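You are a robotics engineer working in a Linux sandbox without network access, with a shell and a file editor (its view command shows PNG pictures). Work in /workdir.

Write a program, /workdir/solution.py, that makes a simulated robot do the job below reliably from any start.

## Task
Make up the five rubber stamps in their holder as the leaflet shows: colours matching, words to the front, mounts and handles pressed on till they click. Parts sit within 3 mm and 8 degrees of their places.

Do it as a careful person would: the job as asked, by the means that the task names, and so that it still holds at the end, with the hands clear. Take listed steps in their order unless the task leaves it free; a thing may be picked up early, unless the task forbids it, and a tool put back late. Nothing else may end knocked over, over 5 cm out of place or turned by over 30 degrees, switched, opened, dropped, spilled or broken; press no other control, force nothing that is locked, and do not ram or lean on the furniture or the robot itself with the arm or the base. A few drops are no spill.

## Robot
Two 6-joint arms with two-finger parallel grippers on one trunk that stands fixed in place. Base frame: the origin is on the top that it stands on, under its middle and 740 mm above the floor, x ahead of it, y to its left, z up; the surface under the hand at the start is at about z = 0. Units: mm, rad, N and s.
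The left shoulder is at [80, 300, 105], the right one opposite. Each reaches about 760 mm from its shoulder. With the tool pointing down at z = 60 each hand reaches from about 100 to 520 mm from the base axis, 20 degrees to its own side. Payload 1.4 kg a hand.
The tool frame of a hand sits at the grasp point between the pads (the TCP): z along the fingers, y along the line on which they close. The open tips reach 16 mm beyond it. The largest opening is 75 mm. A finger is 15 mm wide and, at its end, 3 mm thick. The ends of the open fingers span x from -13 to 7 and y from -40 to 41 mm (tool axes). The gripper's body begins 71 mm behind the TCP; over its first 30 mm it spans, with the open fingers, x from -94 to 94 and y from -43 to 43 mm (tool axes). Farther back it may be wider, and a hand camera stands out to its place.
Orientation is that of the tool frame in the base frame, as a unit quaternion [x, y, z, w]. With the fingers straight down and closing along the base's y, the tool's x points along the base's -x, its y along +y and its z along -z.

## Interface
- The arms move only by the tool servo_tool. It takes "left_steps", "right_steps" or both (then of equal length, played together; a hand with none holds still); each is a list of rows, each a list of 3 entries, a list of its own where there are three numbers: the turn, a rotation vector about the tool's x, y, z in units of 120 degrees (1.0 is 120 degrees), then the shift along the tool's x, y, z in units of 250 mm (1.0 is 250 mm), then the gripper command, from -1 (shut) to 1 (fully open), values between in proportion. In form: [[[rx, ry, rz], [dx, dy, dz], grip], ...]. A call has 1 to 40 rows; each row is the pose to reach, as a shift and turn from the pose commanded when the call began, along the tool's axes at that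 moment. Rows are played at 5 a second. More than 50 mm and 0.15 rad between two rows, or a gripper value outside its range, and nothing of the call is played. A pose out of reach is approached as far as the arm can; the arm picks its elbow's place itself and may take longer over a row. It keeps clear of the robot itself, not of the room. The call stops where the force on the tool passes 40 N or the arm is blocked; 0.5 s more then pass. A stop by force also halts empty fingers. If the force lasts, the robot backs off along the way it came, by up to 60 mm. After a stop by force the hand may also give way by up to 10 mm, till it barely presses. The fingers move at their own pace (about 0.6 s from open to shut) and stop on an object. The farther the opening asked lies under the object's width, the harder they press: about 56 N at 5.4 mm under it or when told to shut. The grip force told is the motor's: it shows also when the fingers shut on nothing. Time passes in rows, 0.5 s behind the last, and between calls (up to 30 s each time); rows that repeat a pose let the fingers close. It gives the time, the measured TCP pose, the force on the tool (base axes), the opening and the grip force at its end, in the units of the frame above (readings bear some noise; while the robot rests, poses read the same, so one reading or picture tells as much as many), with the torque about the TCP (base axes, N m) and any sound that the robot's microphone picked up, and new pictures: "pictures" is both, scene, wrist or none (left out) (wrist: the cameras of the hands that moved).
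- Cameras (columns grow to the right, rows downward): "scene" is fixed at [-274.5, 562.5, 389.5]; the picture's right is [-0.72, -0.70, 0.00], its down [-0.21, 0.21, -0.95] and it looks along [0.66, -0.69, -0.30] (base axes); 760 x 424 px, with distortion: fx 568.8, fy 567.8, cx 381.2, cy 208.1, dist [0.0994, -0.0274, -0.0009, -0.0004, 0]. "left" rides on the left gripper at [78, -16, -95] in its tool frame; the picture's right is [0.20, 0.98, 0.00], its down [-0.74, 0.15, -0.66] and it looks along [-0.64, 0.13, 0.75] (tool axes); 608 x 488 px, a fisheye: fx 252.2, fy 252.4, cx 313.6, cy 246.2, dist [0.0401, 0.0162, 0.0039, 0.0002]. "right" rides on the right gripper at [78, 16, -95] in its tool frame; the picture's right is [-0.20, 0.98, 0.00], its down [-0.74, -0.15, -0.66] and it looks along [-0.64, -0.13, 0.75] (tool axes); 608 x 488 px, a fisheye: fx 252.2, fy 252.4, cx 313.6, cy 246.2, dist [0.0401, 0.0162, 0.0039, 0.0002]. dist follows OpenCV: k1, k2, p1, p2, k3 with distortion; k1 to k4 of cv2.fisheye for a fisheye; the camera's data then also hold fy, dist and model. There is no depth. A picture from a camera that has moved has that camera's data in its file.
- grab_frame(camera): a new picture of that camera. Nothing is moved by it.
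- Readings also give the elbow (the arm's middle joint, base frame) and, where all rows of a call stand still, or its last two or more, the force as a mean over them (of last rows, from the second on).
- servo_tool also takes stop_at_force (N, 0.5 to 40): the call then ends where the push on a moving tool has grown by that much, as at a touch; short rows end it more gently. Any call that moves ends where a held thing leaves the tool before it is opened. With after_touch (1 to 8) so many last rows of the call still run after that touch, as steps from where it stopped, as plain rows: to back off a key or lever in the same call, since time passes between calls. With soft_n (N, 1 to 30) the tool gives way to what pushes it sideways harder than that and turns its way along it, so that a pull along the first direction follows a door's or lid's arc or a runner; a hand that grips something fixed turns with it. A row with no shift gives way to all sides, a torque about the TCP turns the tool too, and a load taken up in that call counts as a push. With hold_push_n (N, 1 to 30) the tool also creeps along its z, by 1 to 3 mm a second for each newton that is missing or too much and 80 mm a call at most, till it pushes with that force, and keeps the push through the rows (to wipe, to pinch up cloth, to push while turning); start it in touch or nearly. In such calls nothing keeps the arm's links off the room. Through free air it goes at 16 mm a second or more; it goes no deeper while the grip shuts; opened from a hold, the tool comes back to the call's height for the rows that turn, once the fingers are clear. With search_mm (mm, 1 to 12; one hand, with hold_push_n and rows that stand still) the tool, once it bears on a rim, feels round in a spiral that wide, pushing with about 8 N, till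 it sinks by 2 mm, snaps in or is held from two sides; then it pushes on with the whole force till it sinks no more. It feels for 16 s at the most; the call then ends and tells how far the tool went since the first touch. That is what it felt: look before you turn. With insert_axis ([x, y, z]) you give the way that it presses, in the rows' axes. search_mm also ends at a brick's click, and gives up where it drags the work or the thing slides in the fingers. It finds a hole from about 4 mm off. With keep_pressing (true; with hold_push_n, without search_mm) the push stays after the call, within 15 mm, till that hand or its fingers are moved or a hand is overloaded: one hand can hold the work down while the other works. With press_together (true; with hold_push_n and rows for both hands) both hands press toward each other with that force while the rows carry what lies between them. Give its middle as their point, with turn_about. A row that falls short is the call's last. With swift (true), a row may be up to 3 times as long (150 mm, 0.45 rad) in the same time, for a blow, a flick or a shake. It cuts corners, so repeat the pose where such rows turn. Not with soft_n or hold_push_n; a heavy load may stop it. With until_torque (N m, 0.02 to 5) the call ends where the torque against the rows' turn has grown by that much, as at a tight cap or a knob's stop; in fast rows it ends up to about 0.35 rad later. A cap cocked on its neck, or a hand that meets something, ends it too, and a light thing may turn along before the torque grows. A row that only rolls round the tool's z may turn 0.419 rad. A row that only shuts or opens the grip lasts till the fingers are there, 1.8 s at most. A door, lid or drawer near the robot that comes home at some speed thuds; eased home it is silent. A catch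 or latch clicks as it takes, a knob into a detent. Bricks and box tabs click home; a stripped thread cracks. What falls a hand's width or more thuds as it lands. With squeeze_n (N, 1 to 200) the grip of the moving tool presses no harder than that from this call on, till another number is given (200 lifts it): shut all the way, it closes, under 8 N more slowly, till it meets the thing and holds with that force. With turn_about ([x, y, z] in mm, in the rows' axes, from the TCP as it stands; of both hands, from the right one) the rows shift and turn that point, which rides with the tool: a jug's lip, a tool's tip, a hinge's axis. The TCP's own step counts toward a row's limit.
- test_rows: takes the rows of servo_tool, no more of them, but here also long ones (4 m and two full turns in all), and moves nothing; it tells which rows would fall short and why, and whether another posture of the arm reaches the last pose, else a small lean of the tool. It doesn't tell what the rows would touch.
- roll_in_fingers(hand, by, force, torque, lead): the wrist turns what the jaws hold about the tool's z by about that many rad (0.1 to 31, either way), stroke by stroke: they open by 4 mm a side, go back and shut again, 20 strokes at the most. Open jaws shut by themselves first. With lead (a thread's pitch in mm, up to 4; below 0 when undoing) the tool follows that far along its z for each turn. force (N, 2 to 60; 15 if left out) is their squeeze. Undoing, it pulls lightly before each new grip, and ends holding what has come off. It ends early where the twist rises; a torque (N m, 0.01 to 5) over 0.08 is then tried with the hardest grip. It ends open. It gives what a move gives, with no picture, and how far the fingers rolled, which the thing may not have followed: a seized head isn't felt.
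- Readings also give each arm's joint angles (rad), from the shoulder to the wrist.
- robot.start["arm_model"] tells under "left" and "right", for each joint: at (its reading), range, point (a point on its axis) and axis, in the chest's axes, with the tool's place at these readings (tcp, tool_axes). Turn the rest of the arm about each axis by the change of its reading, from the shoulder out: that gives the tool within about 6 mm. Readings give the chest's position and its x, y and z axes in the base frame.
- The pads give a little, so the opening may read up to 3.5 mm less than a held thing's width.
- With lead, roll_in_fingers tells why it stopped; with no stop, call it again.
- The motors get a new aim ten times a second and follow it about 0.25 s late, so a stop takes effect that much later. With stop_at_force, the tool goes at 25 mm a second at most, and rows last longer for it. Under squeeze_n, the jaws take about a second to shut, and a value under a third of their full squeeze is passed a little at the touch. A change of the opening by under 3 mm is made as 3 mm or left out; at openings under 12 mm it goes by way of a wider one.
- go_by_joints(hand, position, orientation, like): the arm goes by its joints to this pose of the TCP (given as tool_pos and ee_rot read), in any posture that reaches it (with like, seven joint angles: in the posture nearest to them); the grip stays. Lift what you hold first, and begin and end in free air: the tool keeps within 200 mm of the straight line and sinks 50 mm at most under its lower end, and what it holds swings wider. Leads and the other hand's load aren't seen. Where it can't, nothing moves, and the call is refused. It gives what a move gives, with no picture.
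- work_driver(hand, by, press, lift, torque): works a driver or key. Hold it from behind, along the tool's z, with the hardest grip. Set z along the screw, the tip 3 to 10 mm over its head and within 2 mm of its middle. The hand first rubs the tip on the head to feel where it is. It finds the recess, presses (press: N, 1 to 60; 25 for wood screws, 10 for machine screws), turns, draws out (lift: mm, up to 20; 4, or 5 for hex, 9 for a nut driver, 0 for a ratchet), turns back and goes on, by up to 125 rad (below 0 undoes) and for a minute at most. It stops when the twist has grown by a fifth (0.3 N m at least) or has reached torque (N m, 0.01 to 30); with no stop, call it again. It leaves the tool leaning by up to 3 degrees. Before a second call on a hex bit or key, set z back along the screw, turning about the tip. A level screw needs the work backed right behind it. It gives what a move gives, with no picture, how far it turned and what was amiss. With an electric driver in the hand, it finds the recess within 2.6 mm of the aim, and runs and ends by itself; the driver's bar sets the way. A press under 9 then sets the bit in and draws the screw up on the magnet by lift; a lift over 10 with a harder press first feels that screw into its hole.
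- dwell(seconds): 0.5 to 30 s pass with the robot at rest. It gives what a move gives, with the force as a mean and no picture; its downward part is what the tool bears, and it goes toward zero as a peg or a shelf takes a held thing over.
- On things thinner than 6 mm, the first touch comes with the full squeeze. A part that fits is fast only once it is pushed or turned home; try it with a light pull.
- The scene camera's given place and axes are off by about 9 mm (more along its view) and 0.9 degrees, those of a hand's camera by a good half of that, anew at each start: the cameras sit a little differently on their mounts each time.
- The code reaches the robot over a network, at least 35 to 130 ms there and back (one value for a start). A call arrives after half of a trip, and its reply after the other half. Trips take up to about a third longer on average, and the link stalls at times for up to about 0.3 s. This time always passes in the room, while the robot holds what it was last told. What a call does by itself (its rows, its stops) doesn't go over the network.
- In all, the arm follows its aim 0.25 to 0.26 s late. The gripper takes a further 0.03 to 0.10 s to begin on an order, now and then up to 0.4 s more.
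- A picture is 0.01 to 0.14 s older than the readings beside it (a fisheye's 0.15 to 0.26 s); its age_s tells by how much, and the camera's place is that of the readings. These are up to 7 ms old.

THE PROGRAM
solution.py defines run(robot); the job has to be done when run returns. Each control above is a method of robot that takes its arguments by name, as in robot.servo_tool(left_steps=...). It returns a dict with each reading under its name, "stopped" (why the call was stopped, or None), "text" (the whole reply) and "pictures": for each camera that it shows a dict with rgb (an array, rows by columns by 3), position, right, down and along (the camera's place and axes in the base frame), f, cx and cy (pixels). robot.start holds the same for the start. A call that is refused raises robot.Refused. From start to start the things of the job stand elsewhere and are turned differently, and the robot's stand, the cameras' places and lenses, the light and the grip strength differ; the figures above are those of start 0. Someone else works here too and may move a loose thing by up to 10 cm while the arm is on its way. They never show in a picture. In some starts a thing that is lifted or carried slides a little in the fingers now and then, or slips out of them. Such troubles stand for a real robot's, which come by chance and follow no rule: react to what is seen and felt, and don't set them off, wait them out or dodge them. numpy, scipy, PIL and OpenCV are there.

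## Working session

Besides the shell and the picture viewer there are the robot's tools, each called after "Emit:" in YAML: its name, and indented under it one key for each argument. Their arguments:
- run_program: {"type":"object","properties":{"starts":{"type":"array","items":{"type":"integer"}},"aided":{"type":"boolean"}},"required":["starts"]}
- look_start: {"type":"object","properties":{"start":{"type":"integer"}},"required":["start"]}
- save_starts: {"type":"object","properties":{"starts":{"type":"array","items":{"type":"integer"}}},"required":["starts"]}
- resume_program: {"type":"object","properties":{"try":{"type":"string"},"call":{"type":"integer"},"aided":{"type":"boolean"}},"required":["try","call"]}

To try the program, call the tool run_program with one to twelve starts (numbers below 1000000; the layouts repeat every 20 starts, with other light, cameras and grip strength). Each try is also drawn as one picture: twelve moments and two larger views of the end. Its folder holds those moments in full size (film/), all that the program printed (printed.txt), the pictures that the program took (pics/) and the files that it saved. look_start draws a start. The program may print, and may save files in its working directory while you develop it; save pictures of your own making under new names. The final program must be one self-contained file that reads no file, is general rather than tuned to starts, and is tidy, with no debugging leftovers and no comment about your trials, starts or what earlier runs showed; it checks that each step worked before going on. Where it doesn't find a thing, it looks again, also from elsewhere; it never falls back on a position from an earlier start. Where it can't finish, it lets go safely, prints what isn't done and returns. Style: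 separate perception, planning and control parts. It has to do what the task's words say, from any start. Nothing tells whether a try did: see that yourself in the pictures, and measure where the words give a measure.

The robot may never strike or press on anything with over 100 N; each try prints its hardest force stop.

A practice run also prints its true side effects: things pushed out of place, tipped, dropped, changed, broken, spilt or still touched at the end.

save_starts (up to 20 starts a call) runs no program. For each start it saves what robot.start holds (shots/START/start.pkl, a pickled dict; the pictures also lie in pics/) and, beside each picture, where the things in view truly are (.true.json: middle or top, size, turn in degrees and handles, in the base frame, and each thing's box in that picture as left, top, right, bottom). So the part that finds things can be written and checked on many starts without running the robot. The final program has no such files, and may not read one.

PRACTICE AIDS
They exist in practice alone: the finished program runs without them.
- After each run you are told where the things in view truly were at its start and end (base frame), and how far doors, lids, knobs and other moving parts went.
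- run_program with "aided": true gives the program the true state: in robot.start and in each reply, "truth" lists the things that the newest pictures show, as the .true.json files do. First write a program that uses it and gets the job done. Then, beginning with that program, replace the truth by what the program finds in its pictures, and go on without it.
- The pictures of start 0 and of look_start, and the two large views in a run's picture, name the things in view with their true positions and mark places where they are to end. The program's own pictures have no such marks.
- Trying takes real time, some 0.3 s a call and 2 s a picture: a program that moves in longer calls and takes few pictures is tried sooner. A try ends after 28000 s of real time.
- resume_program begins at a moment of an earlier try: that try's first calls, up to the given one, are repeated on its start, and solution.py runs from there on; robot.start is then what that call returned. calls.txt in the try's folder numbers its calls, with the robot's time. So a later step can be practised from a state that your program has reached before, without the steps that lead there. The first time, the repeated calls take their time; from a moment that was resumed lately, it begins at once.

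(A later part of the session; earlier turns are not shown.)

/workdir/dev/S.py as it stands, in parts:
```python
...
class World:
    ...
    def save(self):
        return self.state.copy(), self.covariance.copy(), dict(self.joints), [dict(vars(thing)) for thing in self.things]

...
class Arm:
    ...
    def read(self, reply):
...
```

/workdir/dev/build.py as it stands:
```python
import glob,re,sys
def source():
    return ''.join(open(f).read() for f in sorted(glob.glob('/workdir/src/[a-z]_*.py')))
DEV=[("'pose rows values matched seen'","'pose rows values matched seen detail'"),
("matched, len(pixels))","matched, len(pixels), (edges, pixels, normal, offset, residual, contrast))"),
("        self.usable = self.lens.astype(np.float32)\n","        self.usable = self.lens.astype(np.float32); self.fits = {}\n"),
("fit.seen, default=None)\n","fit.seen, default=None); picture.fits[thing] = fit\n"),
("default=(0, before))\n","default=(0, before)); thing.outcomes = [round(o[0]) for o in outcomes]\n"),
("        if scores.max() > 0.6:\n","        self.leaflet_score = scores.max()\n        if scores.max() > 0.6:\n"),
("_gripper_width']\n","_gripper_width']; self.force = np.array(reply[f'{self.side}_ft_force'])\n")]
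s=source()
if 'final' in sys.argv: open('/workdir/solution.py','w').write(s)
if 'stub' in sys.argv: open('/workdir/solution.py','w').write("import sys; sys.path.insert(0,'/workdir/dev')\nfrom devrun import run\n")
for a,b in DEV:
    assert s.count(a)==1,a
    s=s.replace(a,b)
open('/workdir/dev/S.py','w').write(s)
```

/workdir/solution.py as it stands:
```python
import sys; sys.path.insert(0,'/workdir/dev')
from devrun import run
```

View /workdir/runs/035_start138/film.png

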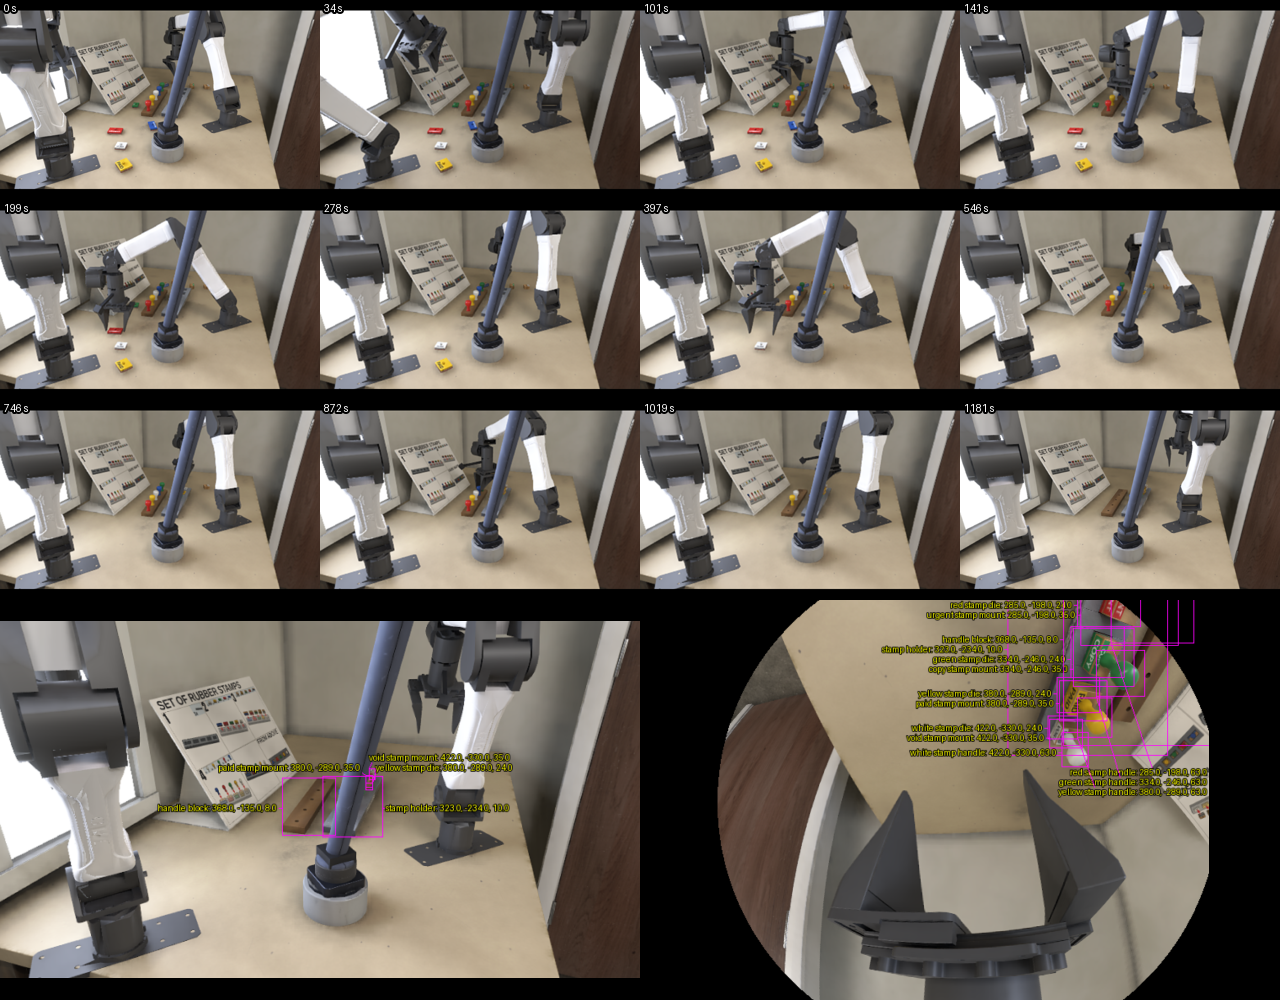

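```bash
cd /workdir; ls runs/035_start138 runs/035_start138/film; cat src/h_control.py
```

```text
runs/035_start138:
calls.txt
film
film.png
log.txt
looks.pkl
pics
printed.txt
solution.py
v000.jpg
v001.jpg
v002.jpg
v003.jpg
v004.jpg
v005.jpg
v006.jpg
v007.jpg
v008.jpg
v009.jpg
v010.jpg
v011.jpg
v012.jpg
v013.jpg
v014.jpg
v015.jpg
v016.jpg
v017.jpg
v018.jpg
v019.jpg
v020.jpg
v021.jpg
v022.jpg
v023.jpg
v024.jpg
v025.jpg
v026.jpg
v027.jpg
v028.jpg
v029.jpg
v030.jpg
v031.jpg
v032.jpg
v033.jpg
v034.jpg
v035.jpg
v036.jpg
v037.jpg
v038.jpg
v039.jpg
v040.jpg
v041.jpg
v042.jpg
v043.jpg
v044.jpg
v045.jpg
v046.jpg
v047.jpg
v048.jpg
v049.jpg
v050.jpg
v051.jpg
v052.jpg
v053.jpg
v054.jpg
v055.jpg
v056.jpg
v057.jpg
v058.jpg
v059.jpg
v060.jpg
v061.jpg
v062.jpg
v063.jpg
v064.jpg
v065.jpg
v066.jpg
v067.jpg
v068.jpg
v069.jpg
v070.jpg
v071.jpg
v072.jpg
v073.jpg
v074.jpg
v075.jpg
v076.jpg
v077.jpg
v078.jpg
v079.jpg
v080.jpg
v081.jpg
v082.jpg
v083.jpg
v084.jpg
v085.jpg
v086.jpg
v087.jpg
v088.jpg
v089.jpg
v090.jpg
v091.jpg
v092.jpg
v093.jpg
v094.jpg
v095.jpg
v096.jpg
v097.jpg
v098.jpg
v099.jpg
v100.jpg
v101.jpg
v102.jpg
v103.jpg
v104.jpg
v105.jpg
v106.jpg
v107.jpg
v108.jpg
v109.jpg
v110.jpg
v111.jpg
v112.jpg
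v113.jpg
v114.jpg
v115.jpg
v116.jpg
v117.jpg
v118.jpg

runs/035_start138/film:
00_0s.png
01_34s.png
02_101s.png
03_141s.png
04_199s.png
05_278s.png
06_397s.png
07_546s.png
08_746s.png
09_872s.png
10_1019s.png
11_1181s.png
# ======================================================================================
# Control: one arm
# ======================================================================================

ROW_TURN, ROW_SHIFT, MAX_ROWS = 120 * DEG, 250.0, 40
JOINT_SLACK = np.array([0.6, 1.0, 0.9, 0.7, 0.5, 0.6]) * DEG


class Setback(Exception):
    """A step did not work out; it may be tried again in another way."""


class NotFound(Setback):
    """A thing was looked for everywhere in vain."""


def read_pose(reply, side):
    return make_pose(Rotation.from_quat(reply[f'{side}_ee_rot']).as_matrix(), reply[f'{side}_tool_pos'])


def line_between(start, end, step, angle=0.1):
    way = to_twist(inv(start) @ end)
    count = int(max(norm(way[:3]) / step, norm(way[3:]) / angle)) + 1
    return start @ from_twist(way * np.linspace(0, 1, count + 1)[1:, None])


class Arm:
    """Moves one arm to true poses, as far as the world knows the arm's errors."""

    def __init__(self, robot, side, world):
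        self.robot, self.side, self.world = robot, side, world
        self.opening, self.least_width, self.clicks = MAX_OPENING, None, 0
        self.trail = deque(maxlen=4)
        self.read(robot.start)
        self.aim = self.reading

    def read(self, reply):
        self.reading = read_pose(reply, self.side)
        self.joints = inverse(self.side, self.reading)
        self.width = reply[f'{self.side}_gripper_width']
        if reply.get('stopped'):
            self.aim = self.reading
        self.clicks += bool(re.search(r'heard:.*(snap|click)', reply['text']))
        self.world.set_joints(self.side, self.joints)
        if self.least_width is not None and self.width < self.least_width:
            raise Setback('it slipped out of the fingers')

    def pose(self):
        return self.world.pose(self.side)

    def play(self, poses, bearing_on=False):
        """Run through poses, given as they are to read. Returns whether the call was stopped.

        What the arm falls short by is made up in the next move, unless it may be `bearing_on` something.
        """
        poses = [*line_between(self.aim, poses[0], 45, 0.14), *poses[1:]]
        if len(poses) > MAX_ROWS:
            return self.play(poses[:MAX_ROWS], True) or self.play(poses[MAX_ROWS:], bearing_on)
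        grip = 2 * self.opening / MAX_OPENING - 1
        rows = [[(twist[3:] / ROW_TURN).tolist(), (twist[:3] / ROW_SHIFT).tolist(), float(grip)]
                for twist in to_twist(inv(self.aim) @ np.array(poses))]
        try:
            reply = self.robot.servo_tool(**{f'{self.side}_steps': rows})
        except self.robot.Refused as refusal:
            raise Setback(f'a move was refused: {refusal}') from None
        short = re.search(r'out of reach.*?row (\d+)', reply['text'])
        self.aim = poses[-1] if bearing_on and not short else read_pose(reply, self.side)
        self.read(reply)
        if short:
            self.world.barred[self.side].append(inverse(self.side, poses[int(short[1]) - 1]))
            raise Setback('the arm does not get there')
        return bool(reply['stopped'])

    def swing(self, joints):
        """Go to these readings with all joints turning evenly."""
        while True:
            steps = np.linspace(self.joints, joints, 60)
            poses = forward(self.side, steps)
            change = to_twist(inv(poses[:-1]) @ poses[1:])
            count = int(59 * max(norm(change[:, :3], axis=1).max() / 36, norm(change[:, 3:], axis=1).max() / 0.12)) + 2
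            if self.play(forward(self.side, np.linspace(self.joints, joints, count + 1)[1:26])):
                raise Setback('the arm met something on its way')
            if count <= 25:
                return

    def glide(self, pose, step=15.0):
        """Go straight to a true pose."""
        joints = self.world.joints_for(self.side, pose)
        if joint_room(joints) < 0.005:
            raise Setback('a pose is out of reach')
        poses = line_between(self.aim, forward(self.side, joints), step)
        self.play([*poses, poses[-1]])

    def descend(self, pose, start, end, bearing_on=False):
        """Come straight down between two heights over a true pose.

        Every joint backs off first, so that friction and play always leave it on the same side.
        """
        heights = np.r_[start + 5, np.arange(start, end, -1.5), end, end]
        high, *path = self.world.joints_for(self.side, moved(pose, Z * heights[:, None]))
        if joint_room(np.array([high, *path])).min() < 0.005:
            raise Setback('a pose is out of reach')
        back = (high - path[0]) * (0, 1, 1, 1, 0, 0)
        back = np.where(back > 0, 1, -1) * np.maximum(np.abs(back), JOINT_SLACK)
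        poses = forward(self.side, np.r_[path[0] + back * np.c_[[1, 1, 2 / 3, 1 / 3]], path])
        clear = moved(self.aim, Z * max(poses[0, 2, 3] - self.aim[2, 3], 0))
        self.play([*line_between(self.aim, clear, 6), *line_between(clear, poses[0], 15), *poses[1:]], bearing_on)

    def lower(self, depth):
        """Go on down without turning back."""
        poses = line_between(self.aim, moved(self.aim, -Z * depth), 1.0)
        self.play([*poses, poses[-1]], bearing_on=True)

    def come_down_to(self, pose, start):
        """Come straight down to a true pose, anew if the arm sags too far; returns how far above it the tool ends."""
        margin = 3.5
        for _ in range(3):
            self.descend(pose, start + 2, start - 2)
            self.descend(pose, start + 2, margin, bearing_on=True)
            for steps in range(4):
                self.rest()
                height = self.pose()[2, 3] - pose[2, 3]
                if height < 0.7 or steps == 3:
                    break
                self.lower(min(0.7 * height, 5))
            if height > -1:
                break
            margin -= height
        return height

    def set_opening(self, opening):
        self.opening = min(opening, MAX_OPENING)
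        self.play([self.aim] * 2, bearing_on=True)

    def press(self, point):
        """Push straight down at a point, harder and harder until something clicks, then ease off.

        The joints are springs: each is aimed beyond its place by as much as its share of the load asks.
        """
        rest, force = inverse(self.side, self.aim), 0
        give = give_under_load(self.world.true_frames(self.side, self.joints), point)
        for harder in PRESS_FORCES:
            forces, force = np.r_[np.arange(force + 4, harder, 4), harder, harder, harder], harder
            if self.play(forward(self.side, rest + give * forces[:, None]), bearing_on=True):
                return
            if self.clicks:
                break
        self.play(forward(self.side, rest + give * np.c_[[2 * force / 3, force / 3, 0, -1, -1]]), bearing_on=True)

    def rest(self):
        for _ in range(6):
            before = self.reading
            self.read(self.robot.dwell(seconds=0.5))
            if norm(self.reading[:3, 3] - before[:3, 3]) < 0.28:
                return

    def snapshot(self):
        """A picture from the wrist, once the arm has come to rest."""
        self.rest()
        return self.robot.grab_frame(camera=self.side)['pictures'][self.side]
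```

View /workdir/runs/035_start138/v118.jpg

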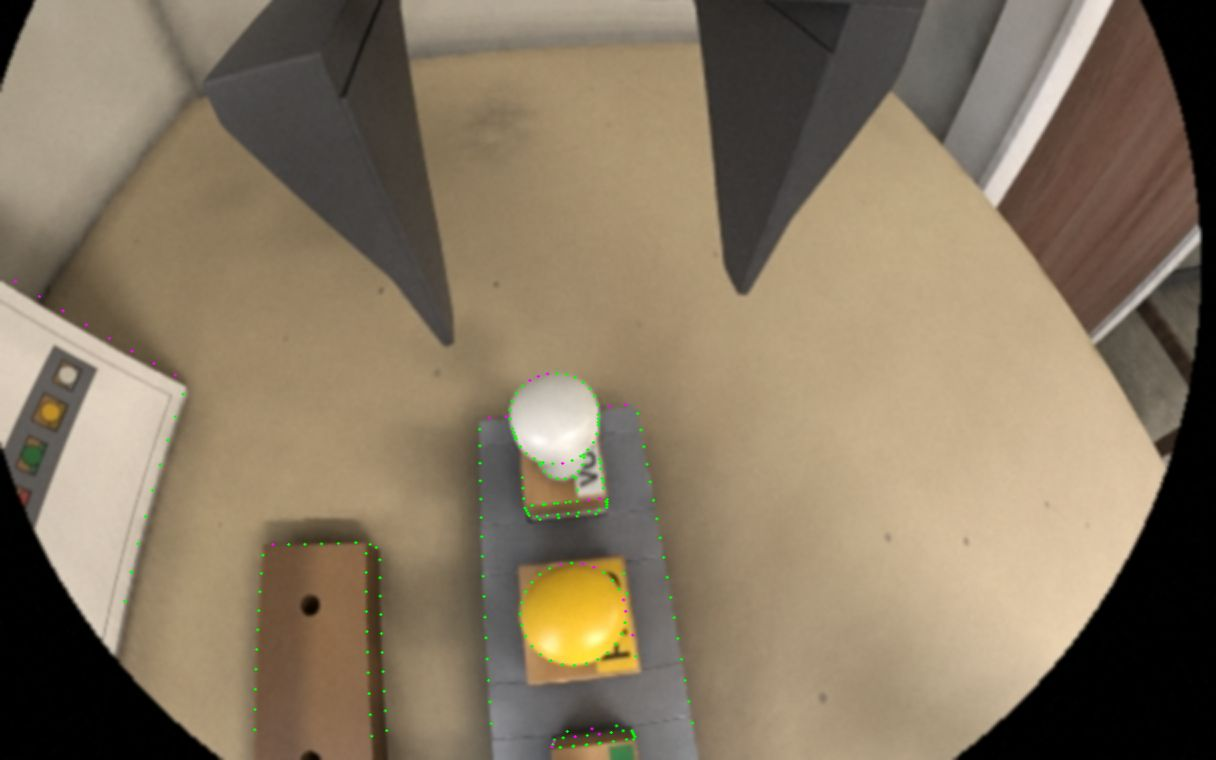

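```bash
cd /workdir; cat src/g_planning.py
```

```text
# ======================================================================================
# Planning
# ======================================================================================

# Spheres round the links in their own frames, as x, y, z and radius.
LINK_SPHERES = {2: np.array([(0, 0, 0, 48), (55, 0, 55, 48), (120, 0, 60, 38), (180, 0, 60, 38)]),
                3: np.array([(5, 0, 5, 50), (35, 0, -45, 42), (72, 0, -70, 46)]), 4: np.array([(0, 0, 0, 52)])}
# What the robot keeps apart by itself, as capsules: the link that each rides on, its two ends and its radius.
# Link 6 is the tool and link 7 the table; the capsules of the right arm are given.
INNER_CAPSULES = np.array([
    (7, -3, 0, 0, 0, 0, 21, 46), (7, -10, 0, 50, -2, 0, 79, 26), (7, 11, 0, 61, -140, 0, 488, 10),
    (7, 67, -374, 37, 67, -221, 37, 29), (7, 67, 374, 37, 67, 221, 37, 29),
    (0, 18, 0, -5, 7, -5, -4, 41), (1, 4, -3, 32, -52, 0, 245, 34)], float)
OUTER_CAPSULES = np.array([
    (2, 58, 0, 60, 250, 0, 50, 42), (3, 85, -26, -62, 85, 13, -91, 20), (3, 5, 0, 5, 30, 0, -74, 32),
    (6, -10, 12, -122, 76, 10, -110, 14), (6, 83, 20, -105, 90, 21, -114, 19), (6, -86, -57, -75, -86, 57, -65, 17),
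    *[(6, x0, sign * y0, z0, x1, sign * y1, z1, radius) for sign in (-1, 1) for x0, y0, z0, x1, y1, z1, radius
      in ((4, 38, 10, 5, 60, -64, 11), (-7, 37, 6, -77, 58, -64, 13), (-6, 50, -63, -79, 50, -61, 22))]], float)
SELF_MARGIN = 7.0
# An arm that reaches round behind the post hardly gets out again.
BEHIND_POST = (turn(Y, -20 * DEG) @ shift(-410), np.array([300.0, 25, 900]))
FINGER_TIPS = np.array([(-7.3, 0, 16.6), (7.3, 0, 16.6)])
TIP_HEIGHT = 4.8
LEANS, MAX_LEAN = (0, 7, 14, 22, 30, 37, 44, -10, -20, -30, -37, -44), 54 * DEG
SEAT_DEPTH = {'die': POCKET_DEPTH, 'mount': DIE_PEG, 'handle': HANDLE_PEG}
PICK_RISE, HOVER = 14.0, 25.0
PICK_GAP, RELEASE_GAP = 14.0, 8.0
TRAVEL_FLOOR, TRAVEL_MARGIN = 18.0, 14.0
PRESS_FORCES = (18, 23, 27, 31)
STAGING_COST, RESTAGING_COST, FAILURE_COST = 4.0, 25.0, 20.0
ARM_COST = {'left': 1.5, 'right': 0.0}
PARKED = {'left': (5, 170, 195, 22), 'right': (-28, 220, 195, 22)}

# Grasps of a part: tool poses in the part's frame, the widths between the fingers, and how awkward they are.
Grasps = namedtuple('Grasps', 'hold width cost')
# A move of a part to a pose in the frame of `onto`, which is None for the table.
Transfer = namedtuple('Transfer', 'side hold width onto goal cost')


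def other_side(side):
    return SIDES[side == SIDES[0]]


def polar_pose(side, bearing, radius, height, lean):
    """The tool pointing down and leaning outward, at a bearing in degrees from the arm's base."""
    return (shift(*ARM_BASE[side][:2]) @ turn(Z, np.multiply(bearing, DEG)) @ shift(radius, 0, height)
            @ turn(Y, -np.multiply(lean, DEG)) @ DOWN)


def parked_joints(side):
    return inverse(side, polar_pose(side, *PARKED[side]))


def lean_cost(tool):
    return (tilt(tool @ DOWN) / (20 * DEG)) ** 2


def approach(tool, rise):
    """The poses on the way to a tool pose: hovering, straight above it, and there."""
    above = moved(tool, Z * rise)
    return np.stack([above @ shift(z=-HOVER), above, tool])


def hand_spheres(side):
    """Spheres round a shut hand in the tool's frame, and how each moves along y as the fingers open."""
    finger = []
    for z in (14.5, 8, 0, -10, -22, -35, -48, -60, -72):
        back = np.interp(z, (-72, -40, 13.4), (-80, -53.5, -7.25))
        thickness = np.interp(z, (-55, -46, -12.2, 15), (25, 21.5, 7.5, 2.6))
        finger += [(7.3, 0, z, 0), (7.3, thickness, z, 0), (back / 2, thickness / 2 + 1.3, z, 0), (back, 1.3, z, 0)]
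    finger += [(-92, 0, -50, 0), (-92, 21, -50, 0), *[(x, 10.5, -61, 11) for x in (-81, -63, -45, -27)]]
    camera_y = camera_mount(side)[1, 3]
    body = [(x, y, -86, 15) for x in (-80, -55, -30, -8) for y in (-31, 0, 31)]
    body += [(84, camera_y, -106, 23), (50, camera_y, -108, 20), (15, 0, -112, 22), (-44, 0, -115, 36)]
    spheres = np.r_[finger, np.multiply(finger, (1, -1, 1, 1)), body]
    return spheres, np.repeat([0.5, -0.5, 0], (len(finger), len(finger), len(body)))


def place_capsules(side, capsules, frames):
    """Capsules as both ends and the radius, where the links have these frames."""
    links = np.stack([*frames, np.broadcast_to(np.eye(4), frames[0].shape)], -3)[..., capsules[:, 0].astype(int), :, :]
    ends = transform(links, capsules[:, 1:7].reshape(-1, 2, 3) * (1, 1 if side == 'right' else -1, 1))
    return ends[..., 0, :], ends[..., 1, :], capsules[:, 7]


def capsule_gap(these, those):
    """The least distance between two sets of capsules."""
    (a, b), (c, d) = (end[..., None, :] for end in these[:2]), (end[..., None, :, :] for end in those[:2])
    u, v, w = b - a, d - c, a - c
    uu, uv, vv, uw, vw = ((p * q).sum(-1) for p, q in ((u, u), (u, v), (v, v), (u, w), (v, w)))
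    s = np.clip((uv * vw - vv * uw) / (uu * vv - uv ** 2 + 1e-6), 0, 1)
    t = np.clip((uv * s + vw) / (vv + 1e-6), 0, 1)
    s = np.clip((uv * t - uw) / (uu + 1e-6), 0, 1)
    return (norm(w + u * s[..., None] - v * t[..., None], axis=-1) - these[2][:, None] - those[2]).min((-2, -1))


def self_gap(side, frames, outer=OUTER_CAPSULES):
    """How far the outer part of an arm is from its own inner part and from the robot's post."""
    return capsule_gap(place_capsules(side, outer, frames), place_capsules(side, INNER_CAPSULES, frames))


def corner_points(shape):
    steps = np.array(np.meshgrid((-1, 0, 1), (-1, 0, 1), (-1, 1))).reshape(3, -1).T
    return np.concatenate([transform(box, steps * half) for box, half in shape.boxes])


class Clearance:
    """How far one arm, with what it carries, stays from everything else; the other arm is taken as parked."""

    def __init__(self, world, side, leave_out=(), other_joints=None):
        self.world, self.side = world, side
        load = [thing for thing in world.things if thing.known and thing.parent == side and thing not in leave_out]
        self.boxes, rack = [*world.boxes([*leave_out, *load]), BEHIND_POST], world.things[1]
        # Until a handle has been seen from near by, it may yet stand in any free hole of the rack.
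        for handle in [thing for thing in world.things if thing.kind == 'handle' and thing.parent is None and not thing.sure][:1]:
            self.boxes += [(world.pose(rack) @ hole @ box, half)
                           for hole in world.free_holes() for box, half in handle.shape.boxes]
        self.hand, self.opens = hand_spheres(side)
        self.outer = OUTER_CAPSULES
        for thing in load:
            points = transform(world.local_pose(thing), corner_points(thing.shape))
            self.hand, self.opens = np.r_[self.hand, np.c_[points, 0 * points[:, 0]]], np.r_[self.opens, 0 * points[:, 0]]
            length = np.outer((-18, 18), Z if thing.kind == 'handle' else X)
            ends = transform(world.local_pose(thing), centre_of(thing.shape) + length)
            self.outer = np.r_[self.outer, [(6, *(ends * (1, 1 if side == 'right' else -1, 1)).ravel(), 28)]]
        other = other_side(side)
        frames = world.true_frames(other, parked_joints(other) if other_joints is None else other_joints)
        self.other_arm = place_capsules(other, np.r_[INNER_CAPSULES[-2:], OUTER_CAPSULES], frames)

    def at(self, joints, opening):
        """For each row of readings, the distances to things and to the robot itself, and the height of the lowest point.

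        The robot keeps clear of itself by its readings, so that distance is reckoned both ways.
        """
        frames = self.world.true_frames(self.side, joints)
        hand = self.hand[:, :3] + Y * (self.opens * np.reshape(opening, (-1, 1)))[..., None]
        radii = np.concatenate([self.hand[:, 3]] + [spheres[:, 3] for spheres in LINK_SPHERES.values()])
        links = [transform(frames[i], spheres[:, :3]) for i, spheres in LINK_SPHERES.items()]
        points = np.concatenate([transform(frames[6], hand), *links], 1)
        own = [self_gap(self.side, link_frames(self.side, joints)) - SELF_MARGIN, self_gap(self.side, frames, self.outer) - 4,
               capsule_gap(place_capsules(self.side, self.outer, frames), self.other_arm) - SELF_MARGIN]
        own += [100 * norm((joints - barred) * (1, 1, 1, 0.5, 0.5, 0.2), axis=1) - 12 for barred in self.world.barred[self.side]]
        things = (self.near(points[:, radii == 0], points[:, radii > 0], radii) - radii).min(1)
        return things, np.min(own, axis=0), (points[..., 2] - radii).min(1)

    def near(self, fine, coarse, radii):
        """Distances to the boxes, leaving out those that are far from all the points."""
        distances = np.zeros((len(fine), len(radii)))
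        for points, columns, reach in ((fine, radii == 0, 30), (coarse, radii > 0, 80)):
            low, high = points.min((0, 1)) - reach, points.max((0, 1)) + reach
            close = [(box, half) for box, half in self.boxes
                     if (np.abs(box[:3, 3] - (low + high) / 2) < np.abs(box[:3, :3]) @ half + (high - low) / 2).all()]
            distances[:, columns] = Boxes(close).distance(points)
        return distances


def handle_grasps(pose):
    """Grasps round the knob of a handle or, where room is short, its neck: tool poses with their widths and costs."""
    axis = pose[:3, 2]
    ways = [(KNOB_MIDDLE, KNOB_WIDTH, lean, back, cost) for lean in LEANS for back, cost in ((7, 0), (12, 6))]
    if abs(axis[2]) > 0.9:
        closings = turn(axis, np.arange(0, 360, 15) * DEG)[:, :3, :3] @ pose[:3, 0]
    else:
        closings = np.outer((-1, 1), np.cross(Z, axis))
        ways += [(NECK_MIDDLE, NECK_WIDTH, lean, back, 30) for lean in LEANS if abs(lean) < 25 for back in (11, 13)]
    for closing, (middle, width, lean, back, cost) in product(unit(closings), ways):
        tool = moved(pointing_down(closing) @ turn(Y, -lean * DEG) @ shift(z=-back), transform(pose, middle))
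        yield moved(tool, Z * max(TIP_HEIGHT - transform(tool, FINGER_TIPS)[:, 2].min(), 0)), width, cost + 20 * closing[2] ** 2


def block_grasps(part, pose):
    """The same for a die or mount. The fingertips have to stay over the holder when a die is in its pocket."""
    (box, half), axes, upright = part.shape.boxes[0], pose[:3, :3].T, pose[2, 2] > 0.9
    for k, sign in product(np.flatnonzero(np.abs(axes[:, 2]) < 0.6), (-1, 1)):
        straight = pointing_down(sign * axes[k])
        long, tall = sorted({0, 1, 2} - {k}, key=lambda i: abs(axes[i, 2]))
        # Heights of the fingertips over the part's lower face, and their costs.
        if half[tall] > 6:
            levels = [(TIP_HEIGHT, 0), (half[tall] - 3, 1), (2 * half[tall] - 6, 4)]
        else:
            levels = [(POCKET_DEPTH + 0.7, 0), (4, 0), (POCKET_DEPTH + 2.3, 30)]
        for lean, offset, skew_by, (level, cost) in product(LEANS, (0, -0.35, 0.35, -0.7, 0.7), (0, -18, 18), levels):
            if skew_by and (lean < 30 or not upright) or level < TIP_HEIGHT and upright and abs(lean) < 20:
                continue
            spot = transform(pose, box[:3, 3]) + axes[long] * offset * half[long]
            tool = moved(turn(Z, skew_by * DEG) @ straight @ turn(Y, -lean * DEG) @ shift(z=-11), spot)
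            tool[2, 3] += spot[2] - half[tall] + level - transform(tool, FINGER_TIPS)[:, 2].min()
            yield tool, 2 * half[k], (cost + 0.05 * level + (offset * half[long] / 7) ** 2
                                      + 12 * bool(skew_by) + 20 * axes[k, 2] ** 2)


def pointing_down(closing):
    along = unit(np.cross(closing, -Z))
    return make_pose(np.c_[along, closing, np.cross(along, closing)])


def grasps_of(part, pose):
    """The ways to take a part that has this pose, with the fingers coming from above."""
    tools, widths, costs = map(np.array, zip(*(handle_grasps(pose) if part.kind == 'handle' else block_grasps(part, pose))))
    return Grasps(inv(pose) @ tools, widths, costs - costs.min())


class Search:
    """Where to try next for an opening that may lie a little off where it is seen."""

    STEP, CAPTURE, SCATTER = 0.2, 0.75, 0.6
    SPOTS = np.moveaxis(np.mgrid[-22:23, -22:23], 0, -1) * STEP

    def __init__(self, doubt):
        self.belief = (1 + (norm(self.SPOTS, axis=-1) / doubt) ** 2 / 4) ** -3

    def best(self):
        return self.SPOTS.reshape(-1, 2)[cv2.GaussianBlur(self.belief, (0, 0), self.SCATTER / self.STEP).argmax()]

    def rule_out(self, spot):
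        self.belief *= 1 - 0.9 / (1 + (norm(self.SPOTS - spot, axis=-1) / self.CAPTURE) ** 6)


class Planner:
    """Chooses grasps, places and paths in the world as it is known."""

    def __init__(self, world):
        self.world = world
        self.holder = world.things[0]
        self.stagings, self.failed_grasps = Counter(), []

    def seat_of(self, part):
        """What a part belongs on, and its pose there."""
        if part.kind == 'die':
            return self.holder, shift(POCKET_X[part.colour], 0, HOLDER_SIZE[2] - POCKET_DEPTH)
        kind, height = ('die', DIE_HEIGHT) if part.kind == 'mount' else ('mount', MOUNT_HEIGHT - HANDLE_PEG)
        return next(thing for thing in self.world.things if (thing.kind, thing.colour) == (kind, part.colour)), shift(z=height)

    def seat_goals(self, part):
        """The same, with every way that the part may be turned there."""
        onto, seat = self.seat_of(part)
        return onto, seat @ turn(Z, np.arange(0, 360, 15 if part.kind == 'handle' else 360) * DEG)

    def is_at_seat(self, part):
        onto, seat = self.seat_of(part)
        return onto.known and part.known and sits_in(part, self.world.local_pose_in(part, onto), seat)

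    # ---- how well an arm gets to a pose ----

    def reach_cost(self, side, tool, rise):
        """The cost of nearing the joints' limits and of leaning, which weighs more at a seat."""
        if len(tool) > 1 and tool.size > 1e5:
            return np.concatenate([self.reach_cost(side, some, rise) for some in np.array_split(tool, 2)])
        room = joint_room(self.world.joints_for(side, approach(tool, rise))).min(0)
        cost = (np.maximum(0.25 - room, 0) / 0.09) ** 2 + lean_cost(tool) * (1 if rise == PICK_RISE else 3)
        return np.where(room > 0.04, cost, np.inf)

    def crowding_cost(self, clearance, tool, rise, opening):
        """For tool poses in reach, the cost of coming close to things on the way there."""
        cost = np.zeros(len(tool))
        for poses, width in zip(approach(tool, rise), (MAX_OPENING, opening, opening)):
            *gaps, height = clearance.at(self.world.joints_for(clearance.side, poses), np.minimum(width, MAX_OPENING))
            gap = np.minimum(*gaps)
            cost = np.maximum(cost, np.where((gap > 2) & (height > 3), (np.maximum(8 - gap, 0) / 2.5) ** 2, np.inf))
        return cost

    def pick_costs(self, side, part, pose, grasps):
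        tools = pose @ grasps.hold
        cost = grasps.cost + self.reach_cost(side, tools, PICK_RISE)
        for failed in self.failed_grasps:
            change = to_twist(inv(failed) @ tools)
            cost += FAILURE_COST / (1 + (norm(change[:, :3], axis=1) / 25) ** 4 + (norm(change[:, 3:], axis=1) / (12 * DEG)) ** 4)
        ok = np.isfinite(cost)
        if ok.any():
            cost[ok] += self.crowding_cost(Clearance(self.world, side, [part]), tools[ok], PICK_RISE, grasps.width[ok] + PICK_GAP)
        return cost

    def place_cost(self, clearance, part, onto, goal, hold, width):
        """The cost of putting a part down with one grasp."""
        tool, rise = (self.world.pose(onto) @ goal @ hold)[None], self.rise(part, onto)
        cost = self.reach_cost(clearance.side, tool, rise)[0]
        if np.isfinite(cost):
            lift = 0 if onto is None else 8
            cost += self.crowding_cost(clearance, moved(tool, Z * lift), rise - lift, width + RELEASE_GAP)[0]
            tips = transform(goal @ hold, FINGER_TIPS)[:, 2].min() - goal[2, 3]
            if onto is self.holder and tips < POCKET_DEPTH:
                return np.inf
            if onto not in (None, self.holder) and not self.can_press(clearance.side, tool[0]):
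                return np.inf
        return cost

    def can_press(self, side, tool):
        """Whether the arm may be aimed as far beyond a tool pose as the hardest press asks."""
        joints = self.world.joints_for(side, tool)
        joints = joints + PRESS_FORCES[-1] * give_under_load(link_frames(side, joints), tool[:3, 3])
        return joint_room(joints) > 0.02 and self_gap(side, link_frames(side, joints)) > SELF_MARGIN

    @staticmethod
    def rise(part, onto):
        return PICK_RISE if onto is None else SEAT_DEPTH[part.kind] + 10

    # ---- moving a part ----

    def cheapest(self, part, grasps, costs, onto, goals, goal_costs):
        """The best pair of a grasp and a goal; `costs` holds those of the grasps for each arm."""
        best = None
        for side, cost in costs.items() if len(goals) else ():
            ok = np.isfinite(cost) & (tilt(self.world.pose(onto) @ goals[0] @ grasps.hold @ DOWN) < MAX_LEAN)
            if onto is None:
                ok &= transform(goals[0] @ grasps.hold, FINGER_TIPS)[..., 2].min(1) > 3
            if not ok.any():
                continue
            own, cost = select(select(grasps, ok), np.argsort(cost[ok])[:300]), np.sort(cost[ok])[:300]
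            clearance, base = Clearance(self.world, side, [part]), cost + goal_costs[:, None]
            total = base + self.reach_cost(side, (self.world.pose(onto) @ goals)[:, None] @ own.hold, self.rise(part, onto))
            for _ in range(min(30 * len(cost), 200)):
                i, k = np.unravel_index(total.argmin(), total.shape)
                if total[i, k] >= (best.cost if best else np.inf):
                    break
                total[i, k] = np.inf
                full = base[i, k] + self.place_cost(clearance, part, onto, goals[i], own.hold[k], own.width[k])
                if full < (best.cost if best else np.inf):
                    best = Transfer(side, own.hold[k], own.width[k], onto, goals[i], full)
        return best

    def to_seat(self, part, grasps, costs):
        onto, goals = self.seat_goals(part)
        costs = {side: cost + grasps.cost for side, cost in costs.items()}
        return self.cheapest(part, grasps, costs, onto, goals, np.zeros(len(goals)))

    def free_places(self, part):
        """Level poses on bare table, within the outline of the arms' bases and the things on it, and their costs."""
        others = [thing for thing in self.world.things if thing.known and thing is not part]
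        corners = [self.world.pose(thing)[:2, 3] for thing in others] + [base[:2] for base in ARM_BASE.values()]
        spots = np.array([(x, y, 0.0) for x in range(130, 480, 28) for y in range(-560, 300, 28)])
        room = Boxes(self.world.boxes([part])).distance(spots + 10 * Z)
        keep = (Delaunay(corners).find_simplex(spots[:, :2]) >= 0) & (room > 48)
        way = sum(norm(spots - self.world.middle(thing), axis=1) for thing in (part, self.holder) if thing.known)
        costs = (np.maximum(80 - room, 0) / 20) ** 2 + way / 400
        best = np.flatnonzero(keep)[np.argsort(costs[keep])[:60]]
        places = make_pose(position=spots[best])[:, None] @ turn(Z, np.arange(0, 360, 30) * DEG)
        return places.reshape(-1, 4, 4), np.repeat(costs[best], 12) + STAGING_COST

    def to_table(self, part, grasps, costs):
        """The best place to set a part down so that it can be taken to its seat from there."""
        places, cost = self.free_places(part)
        goals = places @ resting_poses(part.kind, part.colour)[0]
        return self.cheapest(part, grasps, costs, None, goals, cost + self.onward_costs(part, goals))

    def tip_over(self, part, grasps, costs):
        """The best way to stand a part on an edge, as near to its usual way up as the hand can lean, to drop back from there."""
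        (places, place_costs), best = self.free_places(part), None
        # A hand can lean farthest at a middling distance from its arm's base.
        place_costs += np.min([((norm(places[:, :2, 3] - base[:2], axis=1) - 380) / 80) ** 2 for base in ARM_BASE.values()], 0)
        poses = (turn(Y, -np.array(LEANS) * DEG) @ DOWN)[:, None] @ inv(grasps.hold)
        poses = moved(poses, -transform(poses, centre_of(part.shape)[None])[..., 0, :])
        poses = moved(poses, -Z * transform(poses, corner_points(part.shape))[..., 2:].min(-2))
        left_over = np.abs(tilt(poses) - tilt(resting_poses(part.kind, part.colour)[0])) / DEG
        left_over[transform(poses @ grasps.hold, FINGER_TIPS)[..., 2].min(-1) < 3.5] = np.inf
        options = [(total[k], side, pose[k], k) for side, cost in costs.items()
                   for pose, total in zip(poses, cost + 20 + np.maximum(left_over, 30)) for k in np.argsort(total)[:4]]
        for total, side, pose, k in sorted(options, key=lambda option: option[0]):
            if total + place_costs.min(initial=np.inf) >= (best.cost if best else np.inf):
                break
            found = self.cheapest(part, select(grasps, [k]), {side: np.array([total])}, None, places @ pose, place_costs)
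            best = min(filter(None, (best, found)), key=lambda transfer: transfer.cost, default=None)
        return best

    def out_of_hand(self, part, width):
        """A pose to leave the part in the hand in, or None."""
        grasps = Grasps(inv(self.world.local_pose(part))[None], np.array([width]), np.zeros(1))
        costs = {part.parent: np.zeros(1)}
        transfer = self.holder.known and self.to_table(part, grasps, costs) or self.tip_over(part, grasps, costs)
        return transfer and transfer.goal

    def onward_costs(self, part, poses):
        """Roughly what it will cost to take a part from each of these poses to its seat."""
        grasps = grasps_of(part, resting_poses(part.kind, part.colour)[0])
        onto, goals = self.seat_goals(part)
        costs = np.full(len(poses), 60.0)
        for side in SIDES:
            tools = (self.world.pose(onto) @ goals)[:, None] @ grasps.hold
            there = 2 * grasps.cost + self.reach_cost(side, tools, self.rise(part, onto)).min(0) + ARM_COST[side]
            best = np.argsort(there)[:16]
            costs = np.minimum(costs, (there[best] + self.reach_cost(side, poses[:, None] @ grasps.hold[best], PICK_RISE)).min(1))
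        return costs

    def transfer(self, part):
        """The next move for a part that lies somewhere: to its seat, or to a better place first."""
        pose = self.world.pose(part)
        grasps = grasps_of(part, pose)
        costs = {side: self.pick_costs(side, part, pose, grasps) + ARM_COST[side] for side in SIDES}
        direct = self.to_seat(part, grasps, costs)
        reluctance = RESTAGING_COST * self.stagings[part]
        if direct and direct.cost < STAGING_COST + 2 + reluctance:
            return direct
        staged = self.to_table(part, grasps, costs)
        if direct and not (staged and staged.cost + reluctance < direct.cost):
            return direct
        return staged or self.tip_over(part, grasps, costs)

    def in_place(self, part):
        """The best grasp to press on a part where it is, or None."""
        pose = self.world.pose(part)
        grasps = grasps_of(part, pose)
        awkwardness = 2 * (grasps.cost + lean_cost(pose @ grasps.hold))
        costs = {side: self.pick_costs(side, part, pose, grasps) + awkwardness for side in SIDES}
        options = (Transfer(side, grasps.hold[i], grasps.width[i], None, None, cost[i] + ARM_COST[side])
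                   for side, cost in costs.items() for i in np.flatnonzero(np.isfinite(cost)))
        return next((grasp for grasp in sorted(options, key=lambda grasp: grasp.cost)
                     if self.can_press(grasp.side, pose @ grasp.hold)), None)

    # ---- moving an empty hand ----

    def is_roomy(self, side, joints):
        """For each row of readings, whether an open hand stands well clear of everything there."""
        ok = (joint_room(joints) > 0.08) & (joints[:, 2] > 0.68)
        if ok.any():
            gap, own_gap, height = Clearance(self.world, side).at(joints[ok], MAX_OPENING)
            ok[ok] = (gap > 18) & (own_gap > 12) & (height > 40)
        return ok

    def viewpoint(self, spot, leave_out, tried):
        """An arm and a tool pose for a close, open look at a spot, away from the eyes already tried."""
        blockers, options = Boxes(self.world.boxes(leave_out)), []
        around = spot + np.array([(0, 0, 0), (18, 0, 0), (-18, 0, 0), (0, 18, 0), (0, -18, 0)])
        for side in SIDES:
            bearing = np.arctan2(*(spot - ARM_BASE[side])[1::-1])
            # The spot is seen next to the fingertips or, if it lies close to the arm's base, well short of them.
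            swing, lean, distance, short = map(np.ravel, np.meshgrid((0, -35, 35, -70, 70), (0, 14, 28, 40),
                                                                     (175, 215, 270, 340), (0, 21)))
            turns = turn(Z, bearing + swing * DEG) @ turn(Y, -lean * DEG) @ DOWN
            eyes = spot - distance[:, None] * (turns @ turn(Y, (short - 21) * DEG))[:, :3, 2]
            tools = make_pose(position=eyes) @ turns @ shift(*-camera_mount(side)[:3, 3])
            joints = self.world.joints_for(side, tools)
            for i in np.flatnonzero(self.is_roomy(side, joints)):
                hidden = blockers.hide(eyes[i], around).mean()
                cost = distance[i] + 1.5 * lean[i] + 0.3 * abs(swing[i]) + 3 * short[i] + 20 * (side == 'left') + 300 * hidden
                options.append((cost + sum(max(0, 300 - 2.5 * norm(eyes[i] - eye)) for eye in tried), side, tools[i]))
        return min(options, key=lambda option: option[0])[1:] if options else None

    def route(self, side, goal, opening):
        """Readings of the joints that lead to the goal by straight moves with room to spare, or None."""
        ends = np.array([self.world.joints[side], goal])
        raised = []
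        for joints in (*ends, ends.mean(0)):
            tool, outward = self.world.true_frames(side, joints)[-1], turn(Z, joints[0])[:3, 0]
            for rise, inward, lean in product((15, 35, 60, 95), (0, 45), (0, 15)):
                turned = turn(np.cross(outward, Z), lean * DEG) @ tool
                raised.append(make_pose(turned[:3, :3], tool[:3, 3] + Z * rise - outward * inward))
        bearing, radius, height = (grid.ravel() for grid in np.meshgrid(np.arange(-140, 141, 20), (200, 310), (130, 190)))
        ring = inverse(side, polar_pose(side, bearing, radius, height, 20))
        ring[:, 5] = ends[:, 5].mean()
        vias = np.r_[self.world.joints_for(side, np.array(raised)), ring]
        vias = vias[joint_room(vias) > 0.05]
        clearance = Clearance(self.world, side, (), self.world.joints[other_side(side)])

        def spare(joints):
            gap, own_gap, lowest = clearance.at(joints, opening)
            return np.min([gap, own_gap + TRAVEL_MARGIN - 3, lowest - TRAVEL_FLOOR], axis=0)

        def is_clear(start, end):
            joints = np.linspace(start, end, int(np.abs(end - start).sum() / 0.035) + 2)
            away = cdist(forward(side, joints)[:, :3, 3], places[:2])
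            return (spare(joints) > np.minimum((at_ends - 1 + 0.1 * away).min(1), TRAVEL_MARGIN)).all()

        nodes = np.r_[ends, vias[spare(vias) > TRAVEL_MARGIN]]
        places, at_ends = forward(side, nodes)[:, :3, 3], spare(ends)
        lengths, checked = cdist(places, places) + 40 * cdist(nodes, nodes) + 30, set()
        while True:
            before = dijkstra(lengths, indices=1, return_predecessors=True)[1]
            if before[0] < 0:
                return None
            path = [0]
            while path[-1] != 1:
                path.append(before[path[-1]])
            for a, b in zip(path, path[1:]):
                if (a, b) not in checked and not is_clear(nodes[a], nodes[b]):
                    lengths[a, b] = lengths[b, a] = np.inf
                    break
                checked.add((a, b))
            else:
                return nodes[path[1:]]
```

```bash
cd /workdir; tail -30 runs/035_start138/log.txt | cut -c1-200; python - <<'E'
from PIL import Image
ims=[Image.open(f'/workdir/runs/035_start138/v{i}.jpg').resize((608,380)) for i in (115,116,117,118)]
m=Image.new('RGB',(1216,760))
for k,i in enumerate(ims): m.paste(i,((k%2)*608,(k//2)*380))
m.save('/workdir/pics/m.png')
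E
```

```text
== white handle call 682 t 0 real 1021
  look 111 r pick H:77/80 hw:42/47 R:118/123 L:20/23 mb:22/22 mr:13/19 mg:31/39 my:26/29 hb:20/28 hr:14/19 hg:29/51 hy:27/35
  grip right [ 368. -135.   59.] lean 0 w 26.6 hold [ 0. -0. 53.] room 0.41
  down 4.3>4.3 0.5>0.5
  look 112 r grip hw:38/51 H:77/77 R:111/116 L:26/28 mb:18/18 mr:11/17 mg:29/39 my:22/25 hr:4/11 hg:21/41
  gripped 25.1 inhand [-0.1 -0.6  0.4 -0.3  0.1 -0. ]
  look 113 r check_hold<check_hold hw:29/37 H:94/98 R:30/30 mb:49/59 mr:61/70 mg:71/76 my:58/68 mw:63/64 hb:33/33 hr:49/56 hg:50/56 hy:37/49
    before [-0.3 -1.3 47.2  0.3 -0.6  0.1] after [-1.8 -1.3 47.4  0.2 -0.3  0.3] inhand [-0.2 -0.6  0.5 -0.3  0.3 -0. ] w 25.1
  look 114 r check_hold<check_hold hw:30/37 H:99/113 R:24/24 dr:6/17 dg:13/20 mb:28/29 mr:67/73 mg:71/76 my:60/79 mw:44/44 hr:50/58 hg:49/54 hy:39/58
    before [-0.2  0.6 11.7  0.   0.1 -0.1] after [-0.3 -0.8 12.  -0.1  0.  -0.3] inhand [-0.1 -0.7  0.5 -0.4  0.3 -0. ] w 25.1
      709 [ 0.1  0.1  4.   0.2 -0.  -0.1] F [0.2 1.2 0.3] 
      710 [ 0.4  0.2  1.1  0.2 -0.1 -0.1] F [0.3 0.3 2.8] 
  look 115 r has_entered H:86/112 R:23/23 dr:5/17 dg:14/19 mb:18/19 mr:71/75 mg:73/76 my:61/79 mw:42/42 hr:40/45 hg:51/56 hy:43/54 hw:32/37
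    entered True
  seated [ 0.2 -0.6  1.1  0.2 -0.2 -0.1]
   call 713 servo_tool None ['heard: snap']
      713 [-1.1 -1.5 -3.3 -0.5  0.3 -0. ] F [-1.   0.2 17.5] 
      714 [ 0.1  1.3  0.1  0.2 -0.1 -0.1] F [-0.1  0.   0.8] 
  let_go white mount [ 423.1 -327.5   34.4] clicks 1
  look 116 r finish_part H:90/95 hw:44/49 R:35/35 mb:54/59 mr:63/70 mg:73/76 my:56/75 mw:39/39 hb:34/34 hr:48/56 hg:51/56 hy:36/53
  check True [ 0.1 -0.2  0.1  0.1  0.7 15. ]
== final inspect call 720 t 0 real 1057
  look 117 r view<inspect H:77/87 hb:43/47 R:113/113 L:28/29 mb:45/46 mr:27/27 mg:34/42 my:24/41 hr:31/47 hg:37/51 hy:39/42
  check True [  0.4   0.2   0.2   0.2  -0.  -45. ]
  check True [ 0.2  0.   0.2  0.2  0.2 60. ]
  check True [  0.3   0.1   0.1  -0.1  -0.2 180. ]
  check True [ 0.3 -0.2  0.2  0.1 -0.1 30. ]
  look 118 r view<check_seated H:46/52 hw:41/45 R:37/38 L:9/17 mg:22/24 mw:33/35 hy:23/28
  check True [ 0.1 -0.1  0.   0.1  0.5 15. ]
END cpu 171 rss 439 real 1066 calls 729 looks 119
```

View /workdir/pics/m.png

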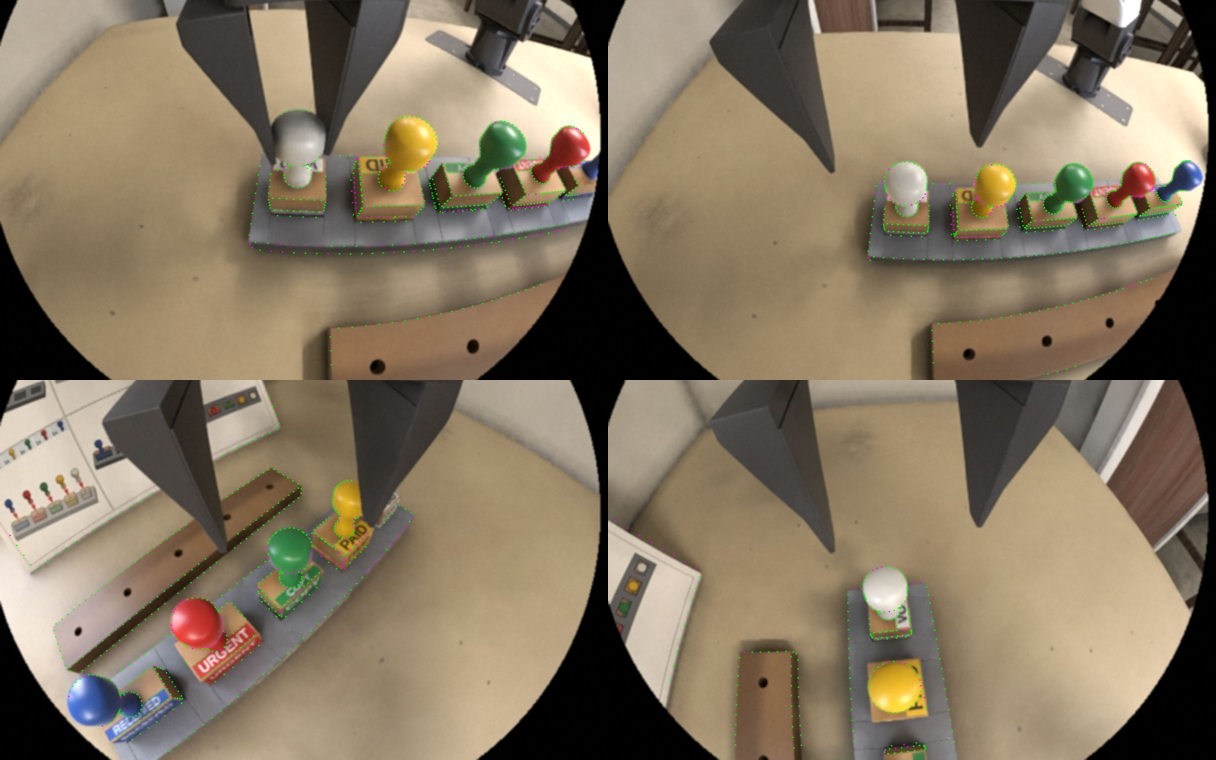

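```bash
cd /workdir; python dev/build.py final; python - <<'E'
import ast
s=open('/workdir/solution.py').read();ast.parse(s)
print(len(s.splitlines()),max(map(len,s.splitlines())))
E
head -40 solution.py; grep -n "open(\|pickle\|import " solution.py; cp solution.py dev/solution_v036.py
```

```text
2647 130
"""Make up five rubber stamps in their holder: all dies, then all mounts, then all handles.

Perception  fits models of the things to the wrist pictures; one Kalman filter keeps the poses
            of the things together with the errors of both arms and their cameras.
Planning    chooses grasps, places to set a part down on the way, and clear paths.
Control     moves the arms, picks parts up, seats them and checks every step.

Lengths are in mm, angles in rad, forces in N. A pose is a 4 x 4 matrix, a twist is a shift
followed by a rotation vector. The x axis of a part runs along its word, its front is -y.
"""
import re
from collections import Counter, defaultdict, deque, namedtuple
from contextlib import suppress
from copy import copy
from functools import lru_cache, partial
from itertools import cycle, permutations, product

import cv2
import numpy as np
from scipy.sparse.csgraph import dijkstra
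from scipy.spatial import Delaunay
from scipy.spatial.distance import cdist
from scipy.spatial.transform import Rotation

# ======================================================================================
# Geometry
# ======================================================================================

DEG = np.pi / 180
X, Y, Z = np.eye(3)
inv = np.linalg.inv
norm = np.linalg.norm


def unit(vectors):
    return vectors / (norm(vectors, axis=-1, keepdims=True) + 1e-12)


def skew(v):
    return np.array([[0, -v[2], v[1]], [v[2], 0, -v[0]], [-v[1], v[0], 0]])
11:import re
12:from collections import Counter, defaultdict, deque, namedtuple
13:from contextlib import suppress
14:from copy import copy
15:from functools import lru_cache, partial
16:from itertools import cycle, permutations, product
18:import cv2
19:import numpy as np
20:from scipy.sparse.csgraph import dijkstra
21:from scipy.spatial import Delaunay
22:from scipy.spatial.distance import cdist
23:from scipy.spatial.transform import Rotation
```

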